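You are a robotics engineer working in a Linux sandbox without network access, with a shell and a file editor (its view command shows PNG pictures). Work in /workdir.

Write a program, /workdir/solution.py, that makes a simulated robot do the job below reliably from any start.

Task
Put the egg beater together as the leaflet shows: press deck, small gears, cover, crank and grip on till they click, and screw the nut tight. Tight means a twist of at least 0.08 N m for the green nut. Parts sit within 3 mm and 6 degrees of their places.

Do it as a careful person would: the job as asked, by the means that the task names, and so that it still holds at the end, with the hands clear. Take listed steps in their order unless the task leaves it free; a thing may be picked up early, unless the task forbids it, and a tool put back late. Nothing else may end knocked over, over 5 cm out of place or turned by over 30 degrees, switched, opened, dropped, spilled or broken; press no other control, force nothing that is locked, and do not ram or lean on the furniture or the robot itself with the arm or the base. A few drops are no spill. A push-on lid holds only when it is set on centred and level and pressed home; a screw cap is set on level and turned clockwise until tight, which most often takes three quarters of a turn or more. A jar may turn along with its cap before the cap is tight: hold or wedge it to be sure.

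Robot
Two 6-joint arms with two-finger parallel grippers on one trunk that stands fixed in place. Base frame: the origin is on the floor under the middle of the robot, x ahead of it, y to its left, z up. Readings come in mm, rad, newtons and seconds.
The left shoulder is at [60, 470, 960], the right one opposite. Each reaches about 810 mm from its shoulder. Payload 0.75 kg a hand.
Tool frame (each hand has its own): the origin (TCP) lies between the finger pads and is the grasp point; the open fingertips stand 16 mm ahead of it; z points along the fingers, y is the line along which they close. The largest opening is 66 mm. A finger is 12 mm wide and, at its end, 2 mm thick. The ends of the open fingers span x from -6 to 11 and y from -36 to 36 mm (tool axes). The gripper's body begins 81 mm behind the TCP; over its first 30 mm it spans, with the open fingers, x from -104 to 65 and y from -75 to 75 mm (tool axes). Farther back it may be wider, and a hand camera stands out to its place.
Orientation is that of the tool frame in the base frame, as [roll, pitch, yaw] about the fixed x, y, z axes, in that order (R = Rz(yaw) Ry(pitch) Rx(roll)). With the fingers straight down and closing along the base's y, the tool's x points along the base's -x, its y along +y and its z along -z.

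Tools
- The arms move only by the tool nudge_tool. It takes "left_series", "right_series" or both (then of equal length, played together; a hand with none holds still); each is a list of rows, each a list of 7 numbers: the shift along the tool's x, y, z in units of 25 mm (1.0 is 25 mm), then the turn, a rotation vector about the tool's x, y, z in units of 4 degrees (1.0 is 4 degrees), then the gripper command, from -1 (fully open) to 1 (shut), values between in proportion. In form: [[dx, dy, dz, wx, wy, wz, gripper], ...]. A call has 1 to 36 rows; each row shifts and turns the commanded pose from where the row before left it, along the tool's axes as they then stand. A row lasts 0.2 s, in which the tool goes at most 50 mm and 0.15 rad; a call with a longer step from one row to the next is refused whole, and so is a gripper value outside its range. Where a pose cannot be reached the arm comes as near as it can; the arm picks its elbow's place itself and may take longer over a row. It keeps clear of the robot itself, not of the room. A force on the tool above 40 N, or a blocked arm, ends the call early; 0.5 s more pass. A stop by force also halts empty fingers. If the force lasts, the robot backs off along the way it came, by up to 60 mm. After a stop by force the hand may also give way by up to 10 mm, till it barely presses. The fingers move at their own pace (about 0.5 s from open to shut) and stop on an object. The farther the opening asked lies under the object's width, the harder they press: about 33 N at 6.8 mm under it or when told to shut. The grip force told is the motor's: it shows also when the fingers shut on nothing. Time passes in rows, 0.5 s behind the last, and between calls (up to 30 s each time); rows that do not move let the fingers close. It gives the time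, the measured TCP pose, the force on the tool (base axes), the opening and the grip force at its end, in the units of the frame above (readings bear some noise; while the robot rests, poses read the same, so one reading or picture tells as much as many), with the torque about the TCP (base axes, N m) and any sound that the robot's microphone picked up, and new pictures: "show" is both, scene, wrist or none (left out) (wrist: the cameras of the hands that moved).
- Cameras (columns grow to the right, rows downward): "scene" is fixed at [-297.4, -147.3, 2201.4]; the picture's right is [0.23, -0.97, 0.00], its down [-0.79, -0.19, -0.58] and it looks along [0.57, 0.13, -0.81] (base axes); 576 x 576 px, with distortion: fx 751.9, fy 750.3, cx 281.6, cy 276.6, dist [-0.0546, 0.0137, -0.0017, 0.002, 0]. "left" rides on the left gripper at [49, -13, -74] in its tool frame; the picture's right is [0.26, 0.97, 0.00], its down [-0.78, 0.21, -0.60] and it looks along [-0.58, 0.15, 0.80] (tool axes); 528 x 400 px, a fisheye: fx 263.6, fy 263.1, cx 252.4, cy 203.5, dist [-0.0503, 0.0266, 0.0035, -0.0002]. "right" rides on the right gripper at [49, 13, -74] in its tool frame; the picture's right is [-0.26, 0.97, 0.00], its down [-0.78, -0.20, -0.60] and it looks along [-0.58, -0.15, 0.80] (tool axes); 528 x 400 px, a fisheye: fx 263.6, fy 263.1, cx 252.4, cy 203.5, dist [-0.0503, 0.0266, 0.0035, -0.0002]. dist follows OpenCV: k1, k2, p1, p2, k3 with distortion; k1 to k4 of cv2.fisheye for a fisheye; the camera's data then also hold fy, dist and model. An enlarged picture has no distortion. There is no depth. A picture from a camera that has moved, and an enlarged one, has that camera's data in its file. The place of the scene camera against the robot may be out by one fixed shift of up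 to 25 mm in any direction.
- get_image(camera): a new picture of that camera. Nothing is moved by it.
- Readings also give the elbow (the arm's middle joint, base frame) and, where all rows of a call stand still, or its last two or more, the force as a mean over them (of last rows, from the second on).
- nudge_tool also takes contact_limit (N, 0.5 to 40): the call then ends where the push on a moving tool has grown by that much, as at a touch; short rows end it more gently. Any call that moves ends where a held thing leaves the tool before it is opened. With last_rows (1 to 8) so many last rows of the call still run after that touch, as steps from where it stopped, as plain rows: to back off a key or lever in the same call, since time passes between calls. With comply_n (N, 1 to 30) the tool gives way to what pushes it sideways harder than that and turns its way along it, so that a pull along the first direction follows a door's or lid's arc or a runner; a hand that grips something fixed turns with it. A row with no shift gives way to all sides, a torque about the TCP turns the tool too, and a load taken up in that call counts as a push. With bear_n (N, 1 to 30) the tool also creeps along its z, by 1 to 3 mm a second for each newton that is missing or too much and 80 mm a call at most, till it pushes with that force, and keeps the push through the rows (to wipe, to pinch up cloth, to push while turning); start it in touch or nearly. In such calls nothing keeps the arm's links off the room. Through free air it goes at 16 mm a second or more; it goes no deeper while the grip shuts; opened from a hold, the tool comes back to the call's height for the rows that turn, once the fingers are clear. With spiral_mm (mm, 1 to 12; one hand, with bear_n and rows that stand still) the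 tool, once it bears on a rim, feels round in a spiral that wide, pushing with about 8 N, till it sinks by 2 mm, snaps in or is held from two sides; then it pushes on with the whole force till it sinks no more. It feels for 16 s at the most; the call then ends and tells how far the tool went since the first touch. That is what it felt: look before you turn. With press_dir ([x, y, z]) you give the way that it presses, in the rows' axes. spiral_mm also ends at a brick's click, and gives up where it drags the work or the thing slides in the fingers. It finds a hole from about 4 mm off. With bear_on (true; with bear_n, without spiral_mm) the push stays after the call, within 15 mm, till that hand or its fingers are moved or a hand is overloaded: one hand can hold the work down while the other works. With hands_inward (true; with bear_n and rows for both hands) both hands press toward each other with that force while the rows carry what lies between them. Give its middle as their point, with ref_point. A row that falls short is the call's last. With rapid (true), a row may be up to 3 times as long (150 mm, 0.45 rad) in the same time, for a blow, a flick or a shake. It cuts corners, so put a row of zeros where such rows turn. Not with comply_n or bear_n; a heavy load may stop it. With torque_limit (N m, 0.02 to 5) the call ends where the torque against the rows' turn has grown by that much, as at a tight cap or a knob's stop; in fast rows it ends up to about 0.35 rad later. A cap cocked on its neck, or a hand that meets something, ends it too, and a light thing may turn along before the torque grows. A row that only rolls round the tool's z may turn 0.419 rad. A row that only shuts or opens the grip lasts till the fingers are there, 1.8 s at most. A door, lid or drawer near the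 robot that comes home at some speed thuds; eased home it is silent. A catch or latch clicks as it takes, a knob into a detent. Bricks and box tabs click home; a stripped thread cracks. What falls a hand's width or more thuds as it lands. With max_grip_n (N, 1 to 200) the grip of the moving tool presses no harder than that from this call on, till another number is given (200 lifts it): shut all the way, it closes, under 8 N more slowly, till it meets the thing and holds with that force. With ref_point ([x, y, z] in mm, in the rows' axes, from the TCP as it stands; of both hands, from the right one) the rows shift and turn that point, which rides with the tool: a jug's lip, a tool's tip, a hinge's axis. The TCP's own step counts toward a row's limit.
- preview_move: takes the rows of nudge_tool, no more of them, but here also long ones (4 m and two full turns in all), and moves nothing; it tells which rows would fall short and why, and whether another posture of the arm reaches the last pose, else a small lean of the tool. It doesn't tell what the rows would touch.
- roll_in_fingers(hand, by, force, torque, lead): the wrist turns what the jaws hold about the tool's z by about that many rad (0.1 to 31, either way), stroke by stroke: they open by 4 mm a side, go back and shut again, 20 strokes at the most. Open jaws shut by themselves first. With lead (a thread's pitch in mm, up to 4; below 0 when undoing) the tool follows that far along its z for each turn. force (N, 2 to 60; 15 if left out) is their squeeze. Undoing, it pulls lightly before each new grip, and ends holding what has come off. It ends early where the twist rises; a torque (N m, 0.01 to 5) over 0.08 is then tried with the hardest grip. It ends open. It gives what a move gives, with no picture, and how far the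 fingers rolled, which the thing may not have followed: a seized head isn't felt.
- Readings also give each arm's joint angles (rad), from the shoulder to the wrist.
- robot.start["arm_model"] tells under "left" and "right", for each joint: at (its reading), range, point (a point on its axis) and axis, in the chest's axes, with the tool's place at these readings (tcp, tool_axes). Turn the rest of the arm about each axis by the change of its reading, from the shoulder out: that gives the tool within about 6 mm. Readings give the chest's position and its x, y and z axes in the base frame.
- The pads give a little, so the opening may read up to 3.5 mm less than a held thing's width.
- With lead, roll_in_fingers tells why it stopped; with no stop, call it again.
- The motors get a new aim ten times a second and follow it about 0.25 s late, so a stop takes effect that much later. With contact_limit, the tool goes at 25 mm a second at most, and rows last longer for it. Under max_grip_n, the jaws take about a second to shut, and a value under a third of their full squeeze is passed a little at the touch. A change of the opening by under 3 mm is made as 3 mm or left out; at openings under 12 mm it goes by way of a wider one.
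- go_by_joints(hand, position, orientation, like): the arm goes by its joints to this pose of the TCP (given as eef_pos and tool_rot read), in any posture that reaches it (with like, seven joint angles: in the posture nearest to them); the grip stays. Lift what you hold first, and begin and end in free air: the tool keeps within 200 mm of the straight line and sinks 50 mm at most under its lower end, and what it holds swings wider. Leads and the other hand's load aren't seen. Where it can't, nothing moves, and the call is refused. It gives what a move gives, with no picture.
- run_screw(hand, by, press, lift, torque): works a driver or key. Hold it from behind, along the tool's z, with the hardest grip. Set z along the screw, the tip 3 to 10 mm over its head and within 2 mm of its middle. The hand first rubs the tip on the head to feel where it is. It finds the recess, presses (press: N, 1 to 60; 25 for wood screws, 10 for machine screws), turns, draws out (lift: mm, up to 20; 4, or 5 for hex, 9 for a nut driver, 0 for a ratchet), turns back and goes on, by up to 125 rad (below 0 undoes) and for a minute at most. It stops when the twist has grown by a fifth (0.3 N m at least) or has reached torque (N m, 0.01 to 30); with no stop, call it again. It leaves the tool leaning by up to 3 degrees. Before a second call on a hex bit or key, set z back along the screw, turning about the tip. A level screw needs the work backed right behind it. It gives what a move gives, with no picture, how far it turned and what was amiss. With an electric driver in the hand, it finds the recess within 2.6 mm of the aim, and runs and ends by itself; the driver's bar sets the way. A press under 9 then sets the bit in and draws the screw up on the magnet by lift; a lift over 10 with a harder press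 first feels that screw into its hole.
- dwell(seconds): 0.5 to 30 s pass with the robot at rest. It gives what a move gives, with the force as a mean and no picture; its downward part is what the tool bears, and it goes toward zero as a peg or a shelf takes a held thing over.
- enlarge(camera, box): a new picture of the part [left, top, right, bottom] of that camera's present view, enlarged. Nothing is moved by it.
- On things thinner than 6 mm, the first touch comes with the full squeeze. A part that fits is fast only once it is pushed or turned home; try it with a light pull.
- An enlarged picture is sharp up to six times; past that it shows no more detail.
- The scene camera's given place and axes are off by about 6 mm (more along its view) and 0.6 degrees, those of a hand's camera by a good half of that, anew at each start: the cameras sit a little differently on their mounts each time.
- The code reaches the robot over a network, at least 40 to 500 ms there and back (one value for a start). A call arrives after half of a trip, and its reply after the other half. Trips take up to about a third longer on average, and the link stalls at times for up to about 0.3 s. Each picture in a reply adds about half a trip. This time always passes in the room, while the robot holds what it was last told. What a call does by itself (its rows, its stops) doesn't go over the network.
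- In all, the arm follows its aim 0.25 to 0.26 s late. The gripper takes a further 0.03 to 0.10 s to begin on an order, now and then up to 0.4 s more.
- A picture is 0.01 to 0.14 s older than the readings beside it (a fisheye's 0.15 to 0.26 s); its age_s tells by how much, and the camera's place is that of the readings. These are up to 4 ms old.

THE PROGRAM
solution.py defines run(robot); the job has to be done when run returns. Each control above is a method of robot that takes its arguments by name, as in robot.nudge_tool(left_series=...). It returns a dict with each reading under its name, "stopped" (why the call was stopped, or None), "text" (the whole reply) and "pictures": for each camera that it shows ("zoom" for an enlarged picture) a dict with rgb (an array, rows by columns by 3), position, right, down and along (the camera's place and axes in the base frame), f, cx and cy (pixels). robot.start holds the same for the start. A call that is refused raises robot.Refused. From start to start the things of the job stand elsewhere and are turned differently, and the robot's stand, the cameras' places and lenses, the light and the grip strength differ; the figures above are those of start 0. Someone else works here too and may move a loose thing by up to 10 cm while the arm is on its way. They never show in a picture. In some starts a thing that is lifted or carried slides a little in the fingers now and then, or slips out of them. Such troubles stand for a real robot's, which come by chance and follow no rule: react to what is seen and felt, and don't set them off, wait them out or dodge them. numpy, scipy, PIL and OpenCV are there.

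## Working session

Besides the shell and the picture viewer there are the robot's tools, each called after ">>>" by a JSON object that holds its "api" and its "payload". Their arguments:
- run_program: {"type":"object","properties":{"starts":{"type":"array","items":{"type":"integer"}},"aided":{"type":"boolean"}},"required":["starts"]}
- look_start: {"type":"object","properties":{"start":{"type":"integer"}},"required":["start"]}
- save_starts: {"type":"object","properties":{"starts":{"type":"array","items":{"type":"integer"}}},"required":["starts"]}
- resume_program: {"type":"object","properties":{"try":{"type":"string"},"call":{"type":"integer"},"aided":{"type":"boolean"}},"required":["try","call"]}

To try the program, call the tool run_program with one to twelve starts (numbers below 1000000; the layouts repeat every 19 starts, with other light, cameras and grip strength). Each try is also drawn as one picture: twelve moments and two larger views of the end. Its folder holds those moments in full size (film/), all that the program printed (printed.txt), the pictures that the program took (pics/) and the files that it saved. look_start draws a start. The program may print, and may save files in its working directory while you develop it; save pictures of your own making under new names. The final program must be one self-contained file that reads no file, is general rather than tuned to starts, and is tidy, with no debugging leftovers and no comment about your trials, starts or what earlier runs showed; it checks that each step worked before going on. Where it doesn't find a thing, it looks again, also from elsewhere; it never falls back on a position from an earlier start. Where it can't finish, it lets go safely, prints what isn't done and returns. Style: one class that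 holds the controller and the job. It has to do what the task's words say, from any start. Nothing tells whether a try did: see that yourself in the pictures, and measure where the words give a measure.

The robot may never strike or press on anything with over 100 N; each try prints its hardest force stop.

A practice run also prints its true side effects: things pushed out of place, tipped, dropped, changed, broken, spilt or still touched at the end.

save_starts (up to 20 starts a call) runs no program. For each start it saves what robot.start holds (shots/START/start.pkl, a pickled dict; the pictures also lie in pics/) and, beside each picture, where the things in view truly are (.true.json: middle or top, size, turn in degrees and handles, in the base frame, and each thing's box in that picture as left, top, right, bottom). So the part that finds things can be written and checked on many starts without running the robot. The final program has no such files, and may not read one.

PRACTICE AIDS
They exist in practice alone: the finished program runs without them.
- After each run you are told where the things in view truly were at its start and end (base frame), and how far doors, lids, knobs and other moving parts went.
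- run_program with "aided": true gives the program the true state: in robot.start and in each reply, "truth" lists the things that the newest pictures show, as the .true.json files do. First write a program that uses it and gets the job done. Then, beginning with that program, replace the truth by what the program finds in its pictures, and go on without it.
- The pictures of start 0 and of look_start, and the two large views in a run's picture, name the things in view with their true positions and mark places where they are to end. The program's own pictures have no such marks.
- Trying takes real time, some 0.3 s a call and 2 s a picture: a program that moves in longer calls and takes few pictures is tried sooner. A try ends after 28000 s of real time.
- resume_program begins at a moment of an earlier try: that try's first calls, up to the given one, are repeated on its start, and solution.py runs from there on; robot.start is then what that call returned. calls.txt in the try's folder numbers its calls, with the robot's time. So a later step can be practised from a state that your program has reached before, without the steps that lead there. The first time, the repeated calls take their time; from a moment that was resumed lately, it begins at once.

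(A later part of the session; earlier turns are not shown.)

```bash
cd /workdir; ls; wc -l src/*.py tools/*.py; cat solution.py
```

```text
exp.py
pics
runs
shots
solution.py
src
start0
tools
v
   191 src/a_head.py
   378 src/a_shapes.py
   249 src/b_arm.py
   105 src/b_plan.py
   139 src/c_cal.py
   155 src/c_find.py
   100 src/d_choose.py
   221 src/e_hand.py
    74 src/e_nut.py
   116 src/f_job.py
    29 tools/ana1.py
    53 tools/ana2.py
    29 tools/ana3.py
    36 tools/base.py
    11 tools/dev.py
    98 tools/devjob.py
    31 tools/fing.py
    57 tools/geo.py
  1728 tools/job.py
    27 tools/lay.py
    24 tools/meas.py
    13 tools/mont.py
    28 tools/prof.py
    38 tools/sightbench.py
     3 tools/sub.py
    15 tools/t1.py
    10 tools/t2.py
    13 tools/tab.py
    15 tools/tri.py
  3986 total
import sys,os; sys.path.insert(0,'/workdir/tools')
from devjob import *
START=int(os.getcwd().split('start')[-1])
def nut_exp(j):
    nut=j.get('nut'); site=(j.get('deck'),0)
    h,grasps,prop=j.plan_twist(nut,site); o=OTHER[h]; a=j.arms[h]
    span=grasps[0][1]-grasps[-1][1]
    print('TWIST',h,np.round(np.array([grasps[0],grasps[-1]])/DEG),'prop',round(bearing(prop.axes[:,2])/DEG))
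    j.park(h); j.bear_down(o,prop); j.look(o); say_truth(j,'jar','nut')
    a.grip=1-38/33; place,axes=j.grasp_pose(nut,grasps[-1]); j.travel(h,place+20*UP,axes); j.move(h,(place+3*UP,axes))
    T=lambda k:j.truth[NAMES[k]][0]
    limit=START in (9,); forces=[33,33] if limit else [6,6,9,12,16,22,33,33] if START%2 else [9,9,12,16,22,33,33]
    level=0; last=None; total=0
    for stroke in range(48):
        j.move(h,*[j.grasp_pose(nut,g) for g in grasps[::-1][::2]+grasps[:1]],step=48,rest=1)
        height=j.gauge(h,nut,site); j.look(h)
        yaw=T('nut')['yaw']-T('jar')['yaw']; went=None if last is None else (last-yaw+60)%360-60; last=yaw; total+=went or 0
        print(f'STROKE {stroke} [{j.calls}] t {j.reading["clock"]:.0f} height {height:.2f} yaw {wrap(bearing(nut.axes[:,0]),np.pi/6)/DEG:.1f} TRUE went {went} total {total}',T('nut')['foot_top_z'],T('nut')['yaw'],'jar',T('jar')['centre'],T('jar')['yaw'],'crank',T('crank')['yaw'])
        if went is not None and (went<0.5*span/DEG or level): level+=1
        if level>=len(forces): break
        j.settle(h,*j.grasp_pose(nut,grasps[0]),0.7)
        w=j.set_grip(h,0,forces[level]); Tz=[]
        n=5 if level or height<0.6 else 2
        tcp0,tool0=j.pose(h)
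        for k in range(n):
            if limit:
                send=j.send; j.send=lambda hand,c,**kw:send(hand,c,torque_limit=0.15,**kw)
            try: j.twist(h,nut,span/n)
            except Trouble as e: print('   ',e,'at',round(wrap(bearing(tool0[:,2])-bearing(j.pose(h)[1][:,2]))/DEG)); break
            finally:
                if limit: del j.send
            F=np.array(j.reading[h+'_wrist_force']); tcp,tool=j.pose(h); tz=j.reading[h+'_wrist_torque'][2]+np.cross(tcp-nut.place,F)[2]/1000
            R=turn(wrap(bearing(tool[:,2])-bearing(tool0[:,2]))*UP); e=tcp-nut.place-R@(tcp0-nut.place)
            s=f'    f{forces[level]} {j.reading[h+"_grasp_force"]} w {j.opening(h)} Tz {tz:.2f} F {fmt(F,0)} e {fmt(e)}'
            if n>2: j.look(h); s+=f" nut {T('nut')['yaw']} jar {T('jar')['yaw']} hand {bearing(tool[:,2])/DEG:.0f}"
            print(s)
        stopped=j.reading['stopped']
        j.set_grip(h,38)
        if stopped: j.synchronise(h,j.joints(h)-j.lags(h,j.joints(h)).mean(0))
        if any('crack' in x for x in j.sounds): break
    j.move(h,*j.raised(h,*j.pose(h),j.pose(h)[0][2]+25)); j.park(h); j.relax(o); j.park(o)
def run(robot):
    out=sys.stdout; sys.stdout=open('log.txt','w',buffering=1); j=Dev(robot)
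    try:
        j.get_ready()
        j.assemble(); j.checkpoint('nut')
        nut_exp(j)
    except Exception: traceback.print_exc(file=sys.stdout)
    finally: j.dump(); sys.stdout.flush(); sys.stdout=out
```

```bash
cd /workdir; cat src/a_head.py; cat src/f_job.py; cat src/e_nut.py
```

```text
"""Assemble the egg beater: whisks, deck, drive gear, small gears, cover, crank, grip and nut.

Lengths are mm and angles rad. The arms calibrate themselves on the worktop's grain; all poses
are then true ones, as the hand cameras see them.
"""
from types import SimpleNamespace as Record

import cv2
import numpy as np
from scipy.spatial import cKDTree
from scipy.spatial.transform import Rotation

HANDS = ("left", "right")
OTHER = {"left": "right", "right": "left"}
MOVING = [0, 1, 3, 4, 5, 6]
TOP = 900.0
UP = np.array([0.0, 0.0, 1.0])
STAR = np.r_[np.eye(3), -np.eye(3)]
DEG = np.pi / 180
SPINS = np.arange(0, 360, 10) * DEG


def turn(vector):
    """The rotation matrix of a rotation vector."""
    return cv2.Rodrigues(np.asarray(vector, float))[0]


def turn_of(matrix):
    """The rotation vector of a rotation matrix."""
    return Rotation.from_matrix(matrix).as_rotvec()


def apart(pose, other):
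    """The shift and the turn that lead from the other pose to this one."""
    return np.r_[pose[0] - other[0], turn_of(pose[1] @ other[1].T)]


def unit(v):
    return v / np.maximum(np.linalg.norm(v, axis=-1, keepdims=True), 1e-12)


def square_up(matrix):
    u, _, vt = np.linalg.svd(matrix)
    return u @ vt


def wrap(angle, period=2 * np.pi):
    return (angle + period / 2) % period - period / 2


def among(thing, things):
    return any(thing is other for other in things)


def heading(angle):
    return np.array([np.cos(angle), np.sin(angle), 0.0])


def bearing(v):
    return np.arctan2(v[1], v[0])


def righting(axis):
    """The least turn that makes an axis point straight up."""
    return turn(unit(np.cross(axis, UP)) * np.arccos(np.clip(axis[2], -1, 1)))


def leaning(lean, azimuth, roll=0.0):
    """Tool axes with the fingers leaning from straight down toward the azimuth."""
    z = np.sin(lean) * heading(azimuth) - np.cos(lean) * UP
    y = heading(azimuth + np.pi / 2)
    return np.c_[np.cross(y, z), y, z] @ turn([0, 0, roll])


def to_pixels(view, local):
    """Pixels of points that are given in a camera's own axes."""
    x, y, z = local[..., 0], local[..., 1], local[..., 2]
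    if view.dist is None:
        scale = 1 / np.maximum(z, 1e-3)
    else:
        radius = np.hypot(x, y) + 1e-9
        angle = np.arctan2(radius, z)
        scale = angle * np.polyval([*view.dist[::-1], 1], angle ** 2) / radius
    return np.stack([x * scale, y * scale], -1) * view.focal + view.centre


def to_rays(view, pixels):
    """Unit rays through pixels, in the camera's own axes."""
    flat = (np.asarray(pixels, float) - view.centre) / view.focal
    if view.dist is None:
        return unit(np.concatenate([flat, np.ones_like(flat[..., :1])], -1))
    radius = np.linalg.norm(flat, axis=-1, keepdims=True) + 1e-9
    angle = radius
    for _ in range(10):
        angle = radius / np.polyval([*view.dist[::-1], 1], angle ** 2)
    return np.concatenate([flat / radius * np.sin(angle), np.cos(angle)], -1)


def project(view, points):
    return to_pixels(view, (np.asarray(points, float) - view.place) @ view.axes)


def on_level(view, pixels, height):
    """Where the rays through pixels meet a level plane."""
    rays = to_rays(view, pixels) @ view.axes.T
    return view.place + rays * ((height - view.place[2]) / rays[..., 2:])


def sample(image, pixels, outside=0):
    pixels = pixels.astype(np.float32)
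    return cv2.remap(image, pixels[..., 0], pixels[..., 1], cv2.INTER_LINEAR,
                     borderMode=cv2.BORDER_CONSTANT, borderValue=(outside,) * 4)


def blur(image, sigma):
    return cv2.GaussianBlur(image, (0, 0), sigma)


def widen(mask, size):
    return cv2.dilate(mask.astype(np.uint8), np.ones((size, size), np.uint8)) > 0


# The part of the worktop that is mapped, one cell to the millimetre.
GRID = np.stack([*np.mgrid[180:720, -620:460], np.full((540, 1080), TOP)], -1).astype(float)
CELLS = GRID[::2, ::2]

# Spreads of an arm's errors: joint zeros, sag, base shift, camera shift, camera turn, base tilt.
ERROR_SPREAD = np.r_[[4 * DEG] * 6, [0.3 * DEG] * 3, [6.0] * 3, [4.0] * 3, [0.4 * DEG] * 5]

# Poses from which the worktop is surveyed: the TCP, then lean, azimuth and roll in degrees.
SURVEY = {
    "left": [(270, 370, 1130, -5, 0, 0), (330, 330, 1130, 15, -15, 0), (300, 260, 1120, -5, -10, 0),
             (330, 210, 1110, 20, -60, -35), (340, 70, 1110, 5, -20, 0),
             (420, 60, 1085, 42, -55, 0), (400, 170, 1090, 35, -25, 25), (330, 150, 1120, 12, -90, -30)],
    "right": [(300, -340, 1110, -5, 0, 0), (360, -400, 1090, 22, 20, 40), (300, -130, 1110, 0, 0, 0),
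              (380, -250, 1100, 20, 0, -10), (430, -110, 1070, 42, 50, 0), (420, -260, 1050, 40, 60, 25),
              (350, -90, 1100, 18, 85, 25)],
}
PARK = {"left": np.array([250.0, 330.0, 1170.0]), "right": np.array([270.0, -370.0, 1150.0])}

# Reading less command of each joint while it turns backward and forward, and how that grows with
# the level distance of the TCP from the joint.
PLAY = np.array([[0.18, 0.2, 0.9, 0.12, 0.2, 0.22], [-0.15, -0.2, -0.08, -0.18, -0.27, -0.2]]) * DEG
SAG = np.array([[0, 4.05, 0, 2.5, 1.8, 0], [0, 0.7, 0, 2.5, 1.8, 0]]) * DEG / 1000
# Turns of the joints that are too small to matter, and the joints' stiffness in N mm a rad.
STILL = np.array([0.015, 0.04, 0.03, 0.08, 0.04, 0.1]) * DEG
STIFFNESS = np.array([190.0, 265.0, 250.0, 25.0, 95.0, 25.0]) * 1000
# How far the wrist may be from the shoulder.
REACH = 596.0

# For each part: how high above its foot it is held and its width there; the height of its foot over
# the worktop when it is home, when it first meets what it goes on, and when it is brought over the
# beater; whether it clicks.
PARTS = {kind: Record(**dict(zip(("height", "width", "seat", "gate", "entry", "clicks"), row))) for kind, *row in (
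    ("jar", 0, 0, 0, 0, 0, False),
    ("whisk", 82, 6, 9, 24, 102, False),
    ("deck", 33, 10, 84, 109, 124, True),
    ("drive", 19, 20, 97.6, 155.5, 165, False),
    ("gear", 10, 14, 98, 117, 130, True),
    ("cover", 26, 32, 97.6, 134, 162, True),
    ("crank", 2.5, 28, 132, 155.5, 165, True),
    ("grip", 8, 18, 140, 159, 168, True),
    ("nut", 4, 26, 150.7, 155.5, 166, False))}
# How each part looks from above: its tint and the spread of that, the radius that it fills and the
# radius beyond which it ends.
LOOKS = {kind: Record(**dict(zip(("tint", "spread", "inner", "outer"), row))) for kind, *row in (
    ("deck", (-0.24, 0.11, 0.95), (0.15, 0.15, 0.3), 62, 70),
    ("cover", (0.75, 0.04, 0.25), (0.24, 0.2, 0.55), 48, 58),
    ("jar", (0.27, 0.05, 0.12), (0.13, 0.1, 0.35), 60, 68),
    ("rack", (-0.02, -0.23, 0.3), (0.14, 0.09, 0.35), 24, 62),
    ("crank", (-0.24, 0.11, 0.95), (0.15, 0.15, 0.35), 12, 48),
    ("drive", (-0.65, 0.65, -0.15), (0.25, 0.25, 0.7), 14, 32),
    ("gear", (0.0, -1.1, 0.15), (0.25, 0.35, 0.7), 7, 16),
    ("nut", (-0.7, -0.57, 0.4), (0.25, 0.25, 0.7), 10, 19),
    ("grip", (0.85, 0.0, 0.0), (0.22, 0.2, 0.5), 8, 22))}
# How a part may rest on the worktop if not upright: the tilt of its axis and the height of its foot.
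RESTS = {"grip": [(87 * DEG, 9.15)]}
# The least share of a part's edges that a fit has to find in whole pictures and in enlarged ones.
SEEN, PLAIN = 0.3, 0.4
# How far from the model's edges a fit looks for those seen, round by round.
WIDTHS = np.geomspace(1.2, 0.11, 13)
# The pushes, in newtons, with which a part is eased on, slid down its pin and made to click, and
# with which the beater is held down.
EASY, GUIDED, FIRM, STEADY = 3.0, 8.0, 31.0, 13.0
# The height of the nut's foot over the worktop when it has been screwed down on the crank.
SCREWED = 144.0


class Trouble(Exception):
    """A step cannot be finished."""


    # ---- The job ----

    def seats(self, thing, site):
        """The poses that a part may have on its site."""
        spec, spins = PARTS[thing.kind], SPINS
        if thing.kind == "deck":
            spins = bearing(site[0].axes[:, 0]) - bearing(thing.axes[:, 0]) + np.array([0, np.pi])
        goals = self.goals(thing, self.spot(site, spec.seat), spins, spec.entry - spec.seat)
        if thing.kind == "crank":
            nearer = min(HANDS, key=lambda hand: np.linalg.norm(site[0].place - self.arms[hand].shoulder))
            aside = -100 * DEG if nearer == "left" else 100 * DEG
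            for goal in goals:
                goal.merit = -(wrap(bearing(goal.axes[:, 0]) - aside) / (20 * DEG)) ** 2
        return goals

    def fetch(self, thing, site):
        """Take a part, unless it is in hand, and bring it over its site; the hand that holds it."""
        for hand, arm in self.arms.items():
            if arm.load is thing:
                self.bring(hand, site, arm.goal.axes)
                return hand
        if not among(thing, self.things):
            raise Trouble(f"the {thing.kind} is not seen")
        for _ in range(5):
            way = self.plan(thing, lambda thing: self.seats(thing, site))
            print("PLAN", thing.kind, way.hand, np.round(np.array(way.grasp) / DEG), way.goal.rise, round(way.ease, 1))
            self.arms[way.hand].goal = way.goal
            if self.take_up(way.hand, thing, way.grasp):
                if way.goal.rise:
                    return self.fetch(thing, site)
                self.put_down(way.hand, way.goal)
        raise Trouble(f"the {thing.kind} cannot be taken the right way round")

    def note_home(self, thing, site):
        """Count a part to the beater, and stop looking for edges that are now hidden or may have turned."""
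        thing.place = self.spot(site, PARTS[thing.kind].seat)
        thing.axes = righting(thing.axes[:, 2]) @ thing.axes
        if thing.kind == "deck":
            for other in self.built:
                other.floor = 97 - PARTS[other.kind].seat
        if thing.kind in ("drive", "gear"):
            thing.floor = 9
        if not among(thing, self.built):
            self.built.append(thing)

    def put_on(self, thing, site):
        """Fetch a part, set it on its site, let it go and make sure that it is home."""
        if among(thing, self.built):
            return
        spec = PARTS[thing.kind]
        hand = self.fetch(thing, site)
        self.set_on(hand, site)
        self.let_go(hand)
        try:
            self.sight(hand, thing, site, 3)
            offset = thing.place - self.spot(site, spec.seat)
            print("home?", np.round(offset, 1))
            if np.linalg.norm(offset * [0.6, 0.6, 1]) > 2.5 or thing.axes[2, 2] < np.cos(5 * DEG):
                raise Trouble(f"the {thing.kind} is not home")
            self.note_home(thing, site)
        finally:
            if spec.clicks:
                self.note_home(thing, site)
        self.trace_done(thing)

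    def persist(self, step, *arguments):
        """Do a step; if it goes wrong, look at everything anew, each time from elsewhere, and try again."""
        for attempt in range(6):
            try:
                if attempt:
                    self.take_stock(self.survey(-25 * (attempt > 1) * heading(2.0 * attempt)))
                return step(*arguments)
            except Trouble as trouble:
                print(f"{trouble}; looking again")
                self.trace_trouble()
                last = trouble
        raise last

    def put_both_on(self, things, sites):
        """Set two like parts on their sites, each on the one that suits it better."""
        def worth(order):
            return sum(max(self.choose(thing, self.seats(thing, site)).ease, -20)
                       for thing, site in zip(order, sites))
        for thing, site in zip(max(things, things[::-1], key=worth), sites):
            self.persist(self.put_on, thing, site)

    def get_ready(self):
        """Calibrate both arms and find the parts."""
        for hand in HANDS:
            self.synchronise(hand, self.joints(hand) - self.lags(hand, self.joints(hand))[0])
        views = self.survey()
        agreed, miss = self.calibrate(views)
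        print(f"calibrated on {agreed} patches that agree to {miss:.2f} mm")
        self.trace_survey(views)
        self.take_stock(views)

    def assemble(self):
        (jar,), (deck,), (crank,), whisks = map(self.every, ("jar", "deck", "crank", "whisk"))
        pins = [(jar, x) for x in SIDES]
        pins.sort(key=lambda pin: -np.linalg.norm(self.spot(pin, 0) - self.arms["left"].shoulder))
        self.put_both_on(whisks, pins)
        self.persist(self.put_on, deck, (jar, 0))
        for whisk in whisks:
            self.centre(whisk)
        self.persist(self.put_on, *self.every("drive"), (deck, 0))
        self.put_both_on(self.every("gear"), [(whisk, 0) for whisk in whisks])
        self.persist(self.put_on, *self.every("cover"), (deck, 0))
        self.persist(self.put_on, crank, (deck, 0))
        self.persist(self.put_on, *self.every("grip"), (crank, 50))
        self.persist(self.put_on, *self.every("nut"), (deck, 0))

    def trace_done(self, *_):
        pass

    trace_trouble = trace_survey = trace_done

    # ---- Screwing the nut ----

    def props(self, hand, site):
        """Poses in which a hand's open fingers can bear on the deck's rim, each with its merit and its limb."""
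        props = []
        centre = self.spot(site, PARTS["deck"].seat + 13)
        for aside in np.arange(-50, 51, 10) * DEG:
            for lean in np.array([55, 62, 70]) * DEG:
                azimuth = self.azimuth(hand, centre) + aside
                axes = leaning(lean, azimuth)
                place = centre - 50.5 * heading(azimuth) - axes @ TIP
                above = [(place + rise * UP, axes) for rise in (6, 16, 28)]
                if (all(self.posture(hand, *pose) is not None for pose in above)
                        and min(self.clearance(self.body(hand, pose, 66)) for pose in above) > 2):
                    limb = cKDTree(self.limb(hand, self.posture(hand, place + 6 * UP, axes), 66))
                    props.append(Record(place=place, axes=axes, merit=-3 * aside ** 2, limb=limb))
        return props

    def plan_twist(self, nut, site):
        """The hand that turns the nut, its grasps along a stroke, and where the other one holds the beater."""
        seated = part("nut", self.spot(site, SCREWED))
        best = Record(merit=-np.inf)
        for hand in HANDS:
            props = self.props(OTHER[hand], site)
            for lean in np.array([45, 50, 55]) * DEG:
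                grasps = [(lean, self.azimuth(hand, nut.place) + aside * DEG, 0) for aside in range(60, -61, -5)]
                poses = [self.grasp_pose(seated, grasp) for grasp in grasps]
                limbs = [self.limb(hand, self.posture(hand, *pose), 38)
                         if self.ease(hand, *pose, nut, 10, 16) > -np.inf else None for pose in poses]
                for prop in props:
                    run = []
                    for grasp, limb in zip(grasps, limbs):
                        clear = limb is not None and prop.limb.query(limb, distance_upper_bound=28)[0].min() > 27
                        run = run + [grasp] if clear else []
                        if len(run) > 6 and len(run) + prop.merit > best.merit:
                            best = Record(merit=len(run) + prop.merit, hand=hand, grasps=run, prop=prop)
        if best.merit == -np.inf:
            raise Trouble("there is no room to turn the nut")
        return best.hand, best.grasps, best.prop

    def bear_down(self, hand, prop):
        """Press a hand's shut fingers on the cover, so that the beater can neither slide nor turn."""
        self.arms[hand].grip = 1.0
        self.travel(hand, prop.place + 25 * UP, prop.axes)
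        self.settle(hand, prop.place + 7 * UP, prop.axes, 1.0)
        if abs(self.sink(hand, prop.place, prop.axes, STEADY)) > 5:
            raise Trouble("the cover is not where it was")

    def gauge(self, hand, nut, site):
        """Fit the beater and the nut on it to an enlarged picture; how far the nut is over its seat."""
        views = [self.zoom(hand, np.r_[part_points(nut), nut.place + 25 * STAR], 2)]
        beater = [thing for thing in self.built if thing is not nut]
        search(views, beater + [nut], self.things, (5, 5, 0))
        search(views, [nut], self.things, (0.4, 0.4, 1.2), yaws(np.pi / 6, 0.04))
        whole = fit(views, [(beater + [nut], nut.place, [2, 2, 1, 0.005, 0.005, 0.03])], self.things, WIDTHS[:8])
        found = fit(views, [([nut], nut.place, [0.05, 0.05, 0.5, 0, 0, 0.05]),
                            (beater, nut.place, [0.05, 0.05, 0.5, 0, 0, 0.03])], self.things, WIDTHS[4:])
        self.show("gauge", views, [nut, *beater], found)
        if min(share(whole), share(found[0])) < PLAIN:
            raise Trouble("the nut is not where it should be")
        height = nut.place[2] - self.spot(site, SCREWED)[2]
        nut.place = self.spot(site, SCREWED + height)
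        return height

    def twist(self, hand, nut, angle):
        """Carry the fingers clockwise round the nut's axis, bearing down a little."""
        tcp, tool = self.pose(hand)
        spins = [turn(-step * UP) for step in np.linspace(0, angle, 2 + int(angle / (3.5 * DEG)))[1:]]
        path = self.line(hand, self.joints(hand),
                         [(nut.place + spin @ (tcp - nut.place), spin @ tool) for spin in spins], 99)
        commands = [joints - 2 * self.forward(hand, joints)[2][2] / STIFFNESS for joints in self.lead(hand, path)]
        if not self.send(hand, commands):
            raise Trouble(f"the {hand} hand was stopped: {self.reading['stopped']}")
```

```bash
cd /workdir; cat src/b_arm.py; cat src/b_plan.py
```

```text
class EggBeater:
    """The controller of both arms and the job that they do."""

    def __init__(self, robot):
        self.robot = robot
        self.reading = robot.start
        self.sounds = []
        self.parts = [part(kind, GRID[0, 0]) for kind in (
            "jar", "deck", "cover", "rack", "whisk", "whisk", "crank", "drive", "gear", "gear", "nut", "grip")]
        self.built = self.parts[:1]
        self.things = []
        self.arms = {hand: self.make_arm(hand) for hand in HANDS}
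        self.take(robot.start)

    # ---- Kinematics ----

    def make_arm(self, hand):
        model = self.reading["arm_model"][hand]
        chest = np.array(self.reading["chest position"])
        points = np.array(model["point"])[MOVING] + chest
        place, axes = self.read_pose(hand)
        picture = self.reading["pictures"][hand]
        view = square_up(np.c_[picture["right"], picture["down"], picture["along"]])
        return Record(zero=np.array(model["at"])[MOVING], limits=np.array(model["range"])[MOVING],
                      points=points, axes=unit(np.array(model["axis"])[MOVING]),
                      tcp=np.array(model["tcp"]) + chest,
                      tool=square_up(np.array(model["tool_axes"]).T), shoulder=points[1],
                      errors=np.zeros(len(ERROR_SPREAD)), play=PLAY.copy(), command=None,
                      joints=None, grip=-1.0, load=None, hold=None,
                      mount=((picture["position"] - place) @ axes, axes.T @ view))

    def forward(self, hand, joints):
        """The TCP, the tool axes and the Jacobian of the ideal arm."""
        arm = self.arms[hand]
        rotation, shift = np.eye(3), np.zeros(3)
        points, axes = np.empty((6, 3)), np.empty((6, 3))
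        for i in range(6):
            points[i], axes[i] = rotation @ arm.points[i] + shift, rotation @ arm.axes[i]
            step = turn(arm.axes[i] * (joints[i] - arm.zero[i]))
            shift = shift + rotation @ (arm.points[i] - step @ arm.points[i])
            rotation = rotation @ step
        tcp = rotation @ arm.tcp + shift
        return tcp, rotation @ arm.tool, np.r_[np.cross(axes, tcp - points).T, axes.T]

    def true_forward(self, hand, joints, errors=None):
        """As forward, but for the real arm at these joint readings."""
        errors = self.arms[hand].errors if errors is None else errors
        bent = joints + errors[:6]
        bent[[1, 2, 4]] -= errors[6:9] * self.forward(hand, joints)[2][2, [1, 2, 4]] / 300
        tcp, axes, jacobian = self.forward(hand, bent)
        shoulder, tilt = self.arms[hand].shoulder, turn([*errors[18:20], 0])
        return shoulder + errors[9:12] + tilt @ (tcp - shoulder), tilt @ axes, jacobian

    def inverse(self, hand, place, axes, joints, model=None):
        """The joint readings, near the given ones, for a pose; None if it is out of reach."""
        limits = self.arms[hand].limits
        for _ in range(40):
            *pose, jacobian = (model or self.true_forward)(hand, joints)
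            miss = apart((place, axes), pose)
            if np.abs(miss * [1, 1, 1, 200, 200, 200]).max() < 0.01:
                inside = (joints > limits[:, 0] + 0.04) & (joints < limits[:, 1] - 0.04)
                return joints if inside.all() else None
            step = np.linalg.lstsq(jacobian, miss, rcond=None)[0]
            joints = joints + step * min(1, 0.3 / np.abs(step).max())
        return None

    def posture(self, hand, place, axes):
        """The joint readings, roughly, for a pose; None if it is out of reach or awkward."""
        arm = self.arms[hand]
        upper, fore = arm.points[2] - arm.shoulder, arm.points[4] - arm.points[2]
        wrist = place - np.linalg.norm(arm.tcp - arm.points[4]) * axes[:, 2] - arm.shoulder
        a, b, c = np.linalg.norm([upper, fore, wrist], axis=1)
        if not 200 < c < REACH + 3:
            return None
        ahead = unit((upper + fore) * [1, 1, 0])
        first, second = (np.arctan2(link[2], link @ ahead) for link in (upper, fore))
        rise = np.arcsin(wrist[2] / c) + np.arccos((a * a + c * c - b * b) / (2 * a * c))
        bend = np.arccos((c * c - a * a - b * b) / (2 * a * b))
        sense = arm.axes[0, 2]
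        joints = np.r_[arm.zero[:3] + [sense * wrap(bearing(wrist) - bearing(ahead)), first - rise,
                                       bend - first + second], 0, 0, 0]
        straight = self.forward(hand, joints)[1]
        joints[3:] = Rotation.from_matrix(straight.T @ axes).as_euler("ZYZ") * [sense, 1, sense]
        joints = joints - arm.errors[:6]
        inside = (joints > arm.limits[:, 0] + 0.1) & (joints < arm.limits[:, 1] - 0.1)
        return joints if inside.all() and joints[4] > 13 * DEG else None

    def read_pose(self, hand):
        return (np.array(self.reading[hand + "_eef_pos"]),
                Rotation.from_euler("xyz", self.reading[hand + "_tool_rot"]).as_matrix())

    def joints(self, hand):
        return self.arms[hand].joints

    def pose(self, hand):
        return self.true_forward(hand, self.joints(hand))[:2]

    def azimuth(self, hand, place):
        return bearing(place - self.arms[hand].shoulder)

    def stretch(self, hand, place, axes):
        """How far the wrist is from the shoulder at this pose."""
        return np.linalg.norm(place - 200 * axes[:, 2] - self.arms[hand].shoulder)

    # ---- Motion ----

    def listen(self, reply):
        self.sounds += [line for line in reply["text"].splitlines() if line.startswith("heard")]

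    def take(self, reply):
        """Note a reply's sounds and its joint angles, refined by the finer reading of the TCP."""
        self.reading = reply
        weight = np.array([0.01, 0.01, 0.01, 1, 1, 1])
        self.listen(reply)
        for hand, arm in self.arms.items():
            joints = np.array(reply[hand + "_joint angles"])[MOVING]
            *pose, jacobian = self.forward(hand, joints)
            miss = apart(self.read_pose(hand), pose) * weight
            system = np.r_[jacobian * weight[:, None], np.eye(6)]
            arm.joints = joints + np.linalg.lstsq(system, np.r_[miss, np.zeros(6)], rcond=None)[0]
            if arm.load is not None:
                tcp, tool = self.pose(hand)
                arm.load.place, arm.load.axes = tcp + tool @ arm.hold[0], tool @ arm.hold[1]

    def synchronise(self, hand, command):
        """Give the arm, in free air, an absolute command close by, so that its command is known."""
        place, axes = self.forward(hand, command)[:2]
        self.take(self.robot.go_by_joints(
            hand=hand, position=place.tolist(), like=self.reading[hand + "_joint angles"],
            orientation=Rotation.from_matrix(axes).as_euler("xyz").tolist()))
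        self.arms[hand].command = command

    def rows(self, hand, commands):
        """The rows that take the arm's command through these joint angles."""
        arm = self.arms[hand]
        place, axes = self.forward(hand, arm.command)[:2]
        rows = []
        for command in commands:
            goal, goal_axes = self.forward(hand, command)[:2]
            spin = turn_of(axes.T @ goal_axes)
            count = 1 + int(max(np.linalg.norm(goal - place) / 48, np.linalg.norm(spin) / 0.145))
            for _ in range(count):
                shift = axes.T @ (goal - place) / count
                rows.append([*(shift / 25), *(spin / count / (4 * DEG)), arm.grip])
                axes = axes @ turn(spin / count)
            place, arm.command = goal, command
        return [[float(value) for value in row] for row in rows]

    def send(self, hand, commands, rest=0, **options):
        """Play joint commands; False if the robot stopped them."""
        arm = self.arms[hand]
        rows = self.rows(hand, [*commands] + [commands[-1]] * rest)
        for first in range(0, len(rows), 36):
            self.take(self.robot.nudge_tool(**{hand + "_series": rows[first:first + 36]}, **options))
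            if self.reading["stopped"]:
                arm.command = self.joints(hand)
                return False
        return True

    def lags(self, hand, joints):
        """How far each joint rests from its command after turning backward and forward."""
        return self.arms[hand].play - SAG * self.forward(hand, joints)[2][2]

    def lead(self, hand, path):
        """Commands that make the joints follow a path in spite of their play."""
        arm = self.arms[hand]
        before = self.joints(hand)
        lag = before - arm.command
        commands = []
        for joints in path:
            change = joints - before
            lag = np.where(np.abs(change) > STILL, np.where(change < 0, *self.lags(hand, joints)), lag)
            commands.append(joints - lag)
            before = joints
        return commands

    def learn_play(self, hand, before, goal):
        """Note how each joint lags after a move from these angles toward those."""
        arm = self.arms[hand]
        now = self.joints(hand)
        for i in np.flatnonzero(np.abs(goal - before) > STILL):
            side = int(goal[i] > before[i])
            surprise = np.clip(now[i] - goal[i], -0.5 * DEG, 0.5 * DEG)
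            arm.play[side, i] += 0.7 * surprise
            arm.play[1 - side, i] += 0.2 * surprise
        arm.play += 0.05 * (PLAY - arm.play)

    def follow(self, hand, path, rest=0):
        """Take the joints along a path in free air."""
        before = path[-2] if len(path) > 1 else self.joints(hand)
        done = self.send(hand, self.lead(hand, path), rest)
        self.check_hold(hand)
        if not done:
            raise Trouble(f"the {hand} hand was stopped: {self.reading['stopped']}")
        if np.linalg.norm(self.pose(hand)[0] - self.true_forward(hand, path[-1])[0]) > 35:
            raise Trouble(f"the {hand} hand fell short")
        self.learn_play(hand, before, path[-1])

    def line(self, hand, joints, poses, step):
        """Joint angles from the given ones along straight lines through poses of the true tool."""
        place, axes = self.true_forward(hand, joints)[:2]
        path = []
        for goal, goal_axes in poses:
            spin = turn_of(goal_axes @ axes.T)
            count = 1 + int(max(np.linalg.norm(goal - place), 300 * np.linalg.norm(spin)) / step)
            for share in np.arange(1, count + 1) / count:
                joints = self.inverse(hand, place + (goal - place) * share, turn(spin * share) @ axes, joints)
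                if joints is None:
                    raise Trouble(f"the {hand} hand cannot reach {np.round(goal)}")
                path.append(joints)
            place, axes = goal, goal_axes
        return path

    def move(self, hand, *poses, step=12.0, rest=0):
        """Go straight through poses in free air."""
        self.follow(hand, self.line(hand, self.joints(hand), poses, step), rest)

    def swing(self, hand, start, goal):
        """Joint angles between two postures, at a gentle pace."""
        jacobian = self.forward(hand, (start + goal) / 2)[2]
        change = goal - start
        count = 2 + int(max(np.linalg.norm(jacobian[:3] @ change) / 30, np.abs(change).max() / 0.11))
        shares = np.arange(1, count + 1) / count
        return list(start + np.outer(shares - np.sin(2 * np.pi * shares) / (4 * np.pi), change))

    def miss(self, hand, place, axes, point=np.zeros(3)):
        """How far a point of the tool is from where this pose puts it, and the turn missing."""
        tcp, tool = self.pose(hand)
        return place + axes @ point - tcp - tool @ point, turn_of(axes @ tool.T)

    def settle(self, hand, place, axes, within=0.5, point=np.zeros(3)):
        """Go to a pose close by, and correct until a point of the tool is within so much of its place."""
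        for attempt in range(8):
            shift, spin = self.miss(hand, place, axes, point)
            error = max(np.linalg.norm(shift * [1, 1, 0.4]), np.linalg.norm(spin) / (1.5 * DEG))
            if error < within * (1 + 0.1 * attempt):
                break
            self.move(hand, (place, axes))

    def set_grip(self, hand, opening, force=200):
        """Open the fingers to a width, or shut them with opening 0."""
        arm = self.arms[hand]
        arm.grip = float(np.clip(1 - opening / 33, -1, 1))
        self.send(hand, [arm.command], rest=1, max_grip_n=force)
        return self.opening(hand)

    def opening(self, hand):
        return self.reading[hand + "_grip_width"]

    # ---- Keeping clear ----

    def clearance(self, points, ignore=(), enough=50):
        """The least distance of points from the worktop and the things on it."""
        gap = min(enough, points[:, 2].min() - TOP)
        low, high = points.min(0) - 140, points.max(0) + 140
        carried = [arm.load for arm in self.arms.values()]
        for thing in self.things:
            if ((low < thing.place) & (thing.place < high)).all() and not among(thing, [*ignore, *carried]):
                gap = min(gap, distance_to(thing, points).min())
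        if self.things:
            hob = np.maximum(self.area.back - points[:, 0], points[:, 2] - TOP - 48)
            beyond = points[:, 1] + 0.4 * points[:, 0] - self.area.left
            leaflet = np.maximum(0.6 * (points[:, 2] - TOP - np.minimum(1.4 * beyond, 270)), 200 - points[:, 0])
            gap = min(gap, hob.min(), leaflet.min())
        return gap

    def body(self, hand, pose=None, opening=None, loaded=True):
        """Points that stand for a hand at a pose, and for what it holds."""
        arm = self.arms[hand]
        place, axes = pose or self.pose(hand)
        points = hand_points(self.opening(hand) if opening is None else opening)
        if loaded and arm.load is not None:
            points = np.r_[points, part_points(part(arm.load.kind, *arm.hold))]
        return place + points @ axes.T

    def raised(self, hand, place, axes, height):
        """Poses from this one up to a height, drawn toward the shoulder as the reach demands."""
        reach = max(REACH, self.stretch(hand, place, axes))
        poses = []
        for z in np.linspace(place[2], height, 2 + int(abs(height - place[2]) / 20))[1:]:
            spot = np.r_[place[:2], z]
            wrist = spot - 200 * axes[:, 2] - self.arms[hand].shoulder
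            excess = np.hypot(*wrist[:2]) - np.sqrt(reach ** 2 - wrist[2] ** 2)
            poses.append((spot - max(excess, 0) * heading(bearing(wrist)), axes))
        return poses

    def solve(self, hand, place, axes):
        """The joint readings for a pose; None if it is out of reach."""
        joints = self.posture(hand, place, axes)
        return None if joints is None else self.inverse(hand, place, axes, joints)

    def limb(self, hand, joints, opening=None):
        """Points that stand for a hand, its load and its forearm."""
        arm = self.arms[hand]
        place, axes = self.true_forward(hand, joints)[:2]
        waist, shoulder = map(turn, ((joints - arm.zero)[:, None] * arm.axes)[:2])
        elbow = arm.shoulder + waist @ shoulder @ (arm.points[2] - arm.shoulder)
        forearm = np.linspace(place - 200 * axes[:, 2], elbow, 8)[:, None] + 35 * STAR
        return np.r_[self.body(hand, (place, axes), opening)[::3], forearm.reshape(-1, 3)]

    def route(self, hand, place, axes):
        """The lowest clear way to a pose, as its room and three paths: up, across and down."""
        here, tool = self.pose(hand)
        goal = self.solve(hand, place, axes)
        if goal is None:
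            raise Trouble(f"the {hand} hand cannot reach {np.round(place)}")
        other = cKDTree(self.limb(OTHER[hand], self.joints(OTHER[hand])))
        best = -np.inf, []
        for height in range(int(min(here[2], place[2])), 1230, 25):
            try:
                up, down = ([joints] + (self.line(hand, joints, self.raised(hand, spot, turned, height), 21)
                                        if height > spot[2] else [])
                            for joints, spot, turned in ((self.joints(hand), here, tool), (goal, place, axes)))
            except Trouble:
                continue
            across = self.swing(hand, up[-1], down[-1])
            room = np.inf
            for joints in [up[-1], *across, *down, *up[1:]]:
                pose = self.true_forward(hand, joints)[:2]
                upright = min(np.linalg.norm((pose[0] - end)[:2]) for end in (here, place)) < 3
                if not upright or among(joints, [up[-1], *across]):
                    room = min(room, self.clearance(self.body(hand, pose)))
                room = min(room, other.query(self.limb(hand, joints))[0].min() - 15)
                if room < best[0]:
                    break
            if room > best[0] + 1:
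                best = room, [up[1:], across, down[-2::-1]]
            if room > 22:
                break
        return best

    def travel(self, hand, place, axes, rest=0):
        """Go to a pose, over whatever is in the way."""
        room, paths = self.route(hand, place, axes)
        if room < 20 and not self.is_parked(OTHER[hand]) and self.arms[OTHER[hand]].grip < 1:
            self.park(OTHER[hand])
            room, paths = self.route(hand, place, axes)
        if room < 5:
            raise Trouble(f"no clear way for the {hand} hand to {np.round(place)}")
        up, across, down = paths
        self.follow(hand, up + across)
        if self.things:
            self.synchronise(hand, self.arms[hand].command)
        self.follow(hand, down or across[-1:], rest)

    def is_parked(self, hand):
        return np.linalg.norm(self.pose(hand)[0] - PARK[hand]) < 40

    def park(self, hand):
        if not self.is_parked(hand):
            for path in self.route(hand, PARK[hand], leaning(10 * DEG, self.azimuth(hand, PARK[hand])))[1]:
                if path:
                    self.follow(hand, path)
```

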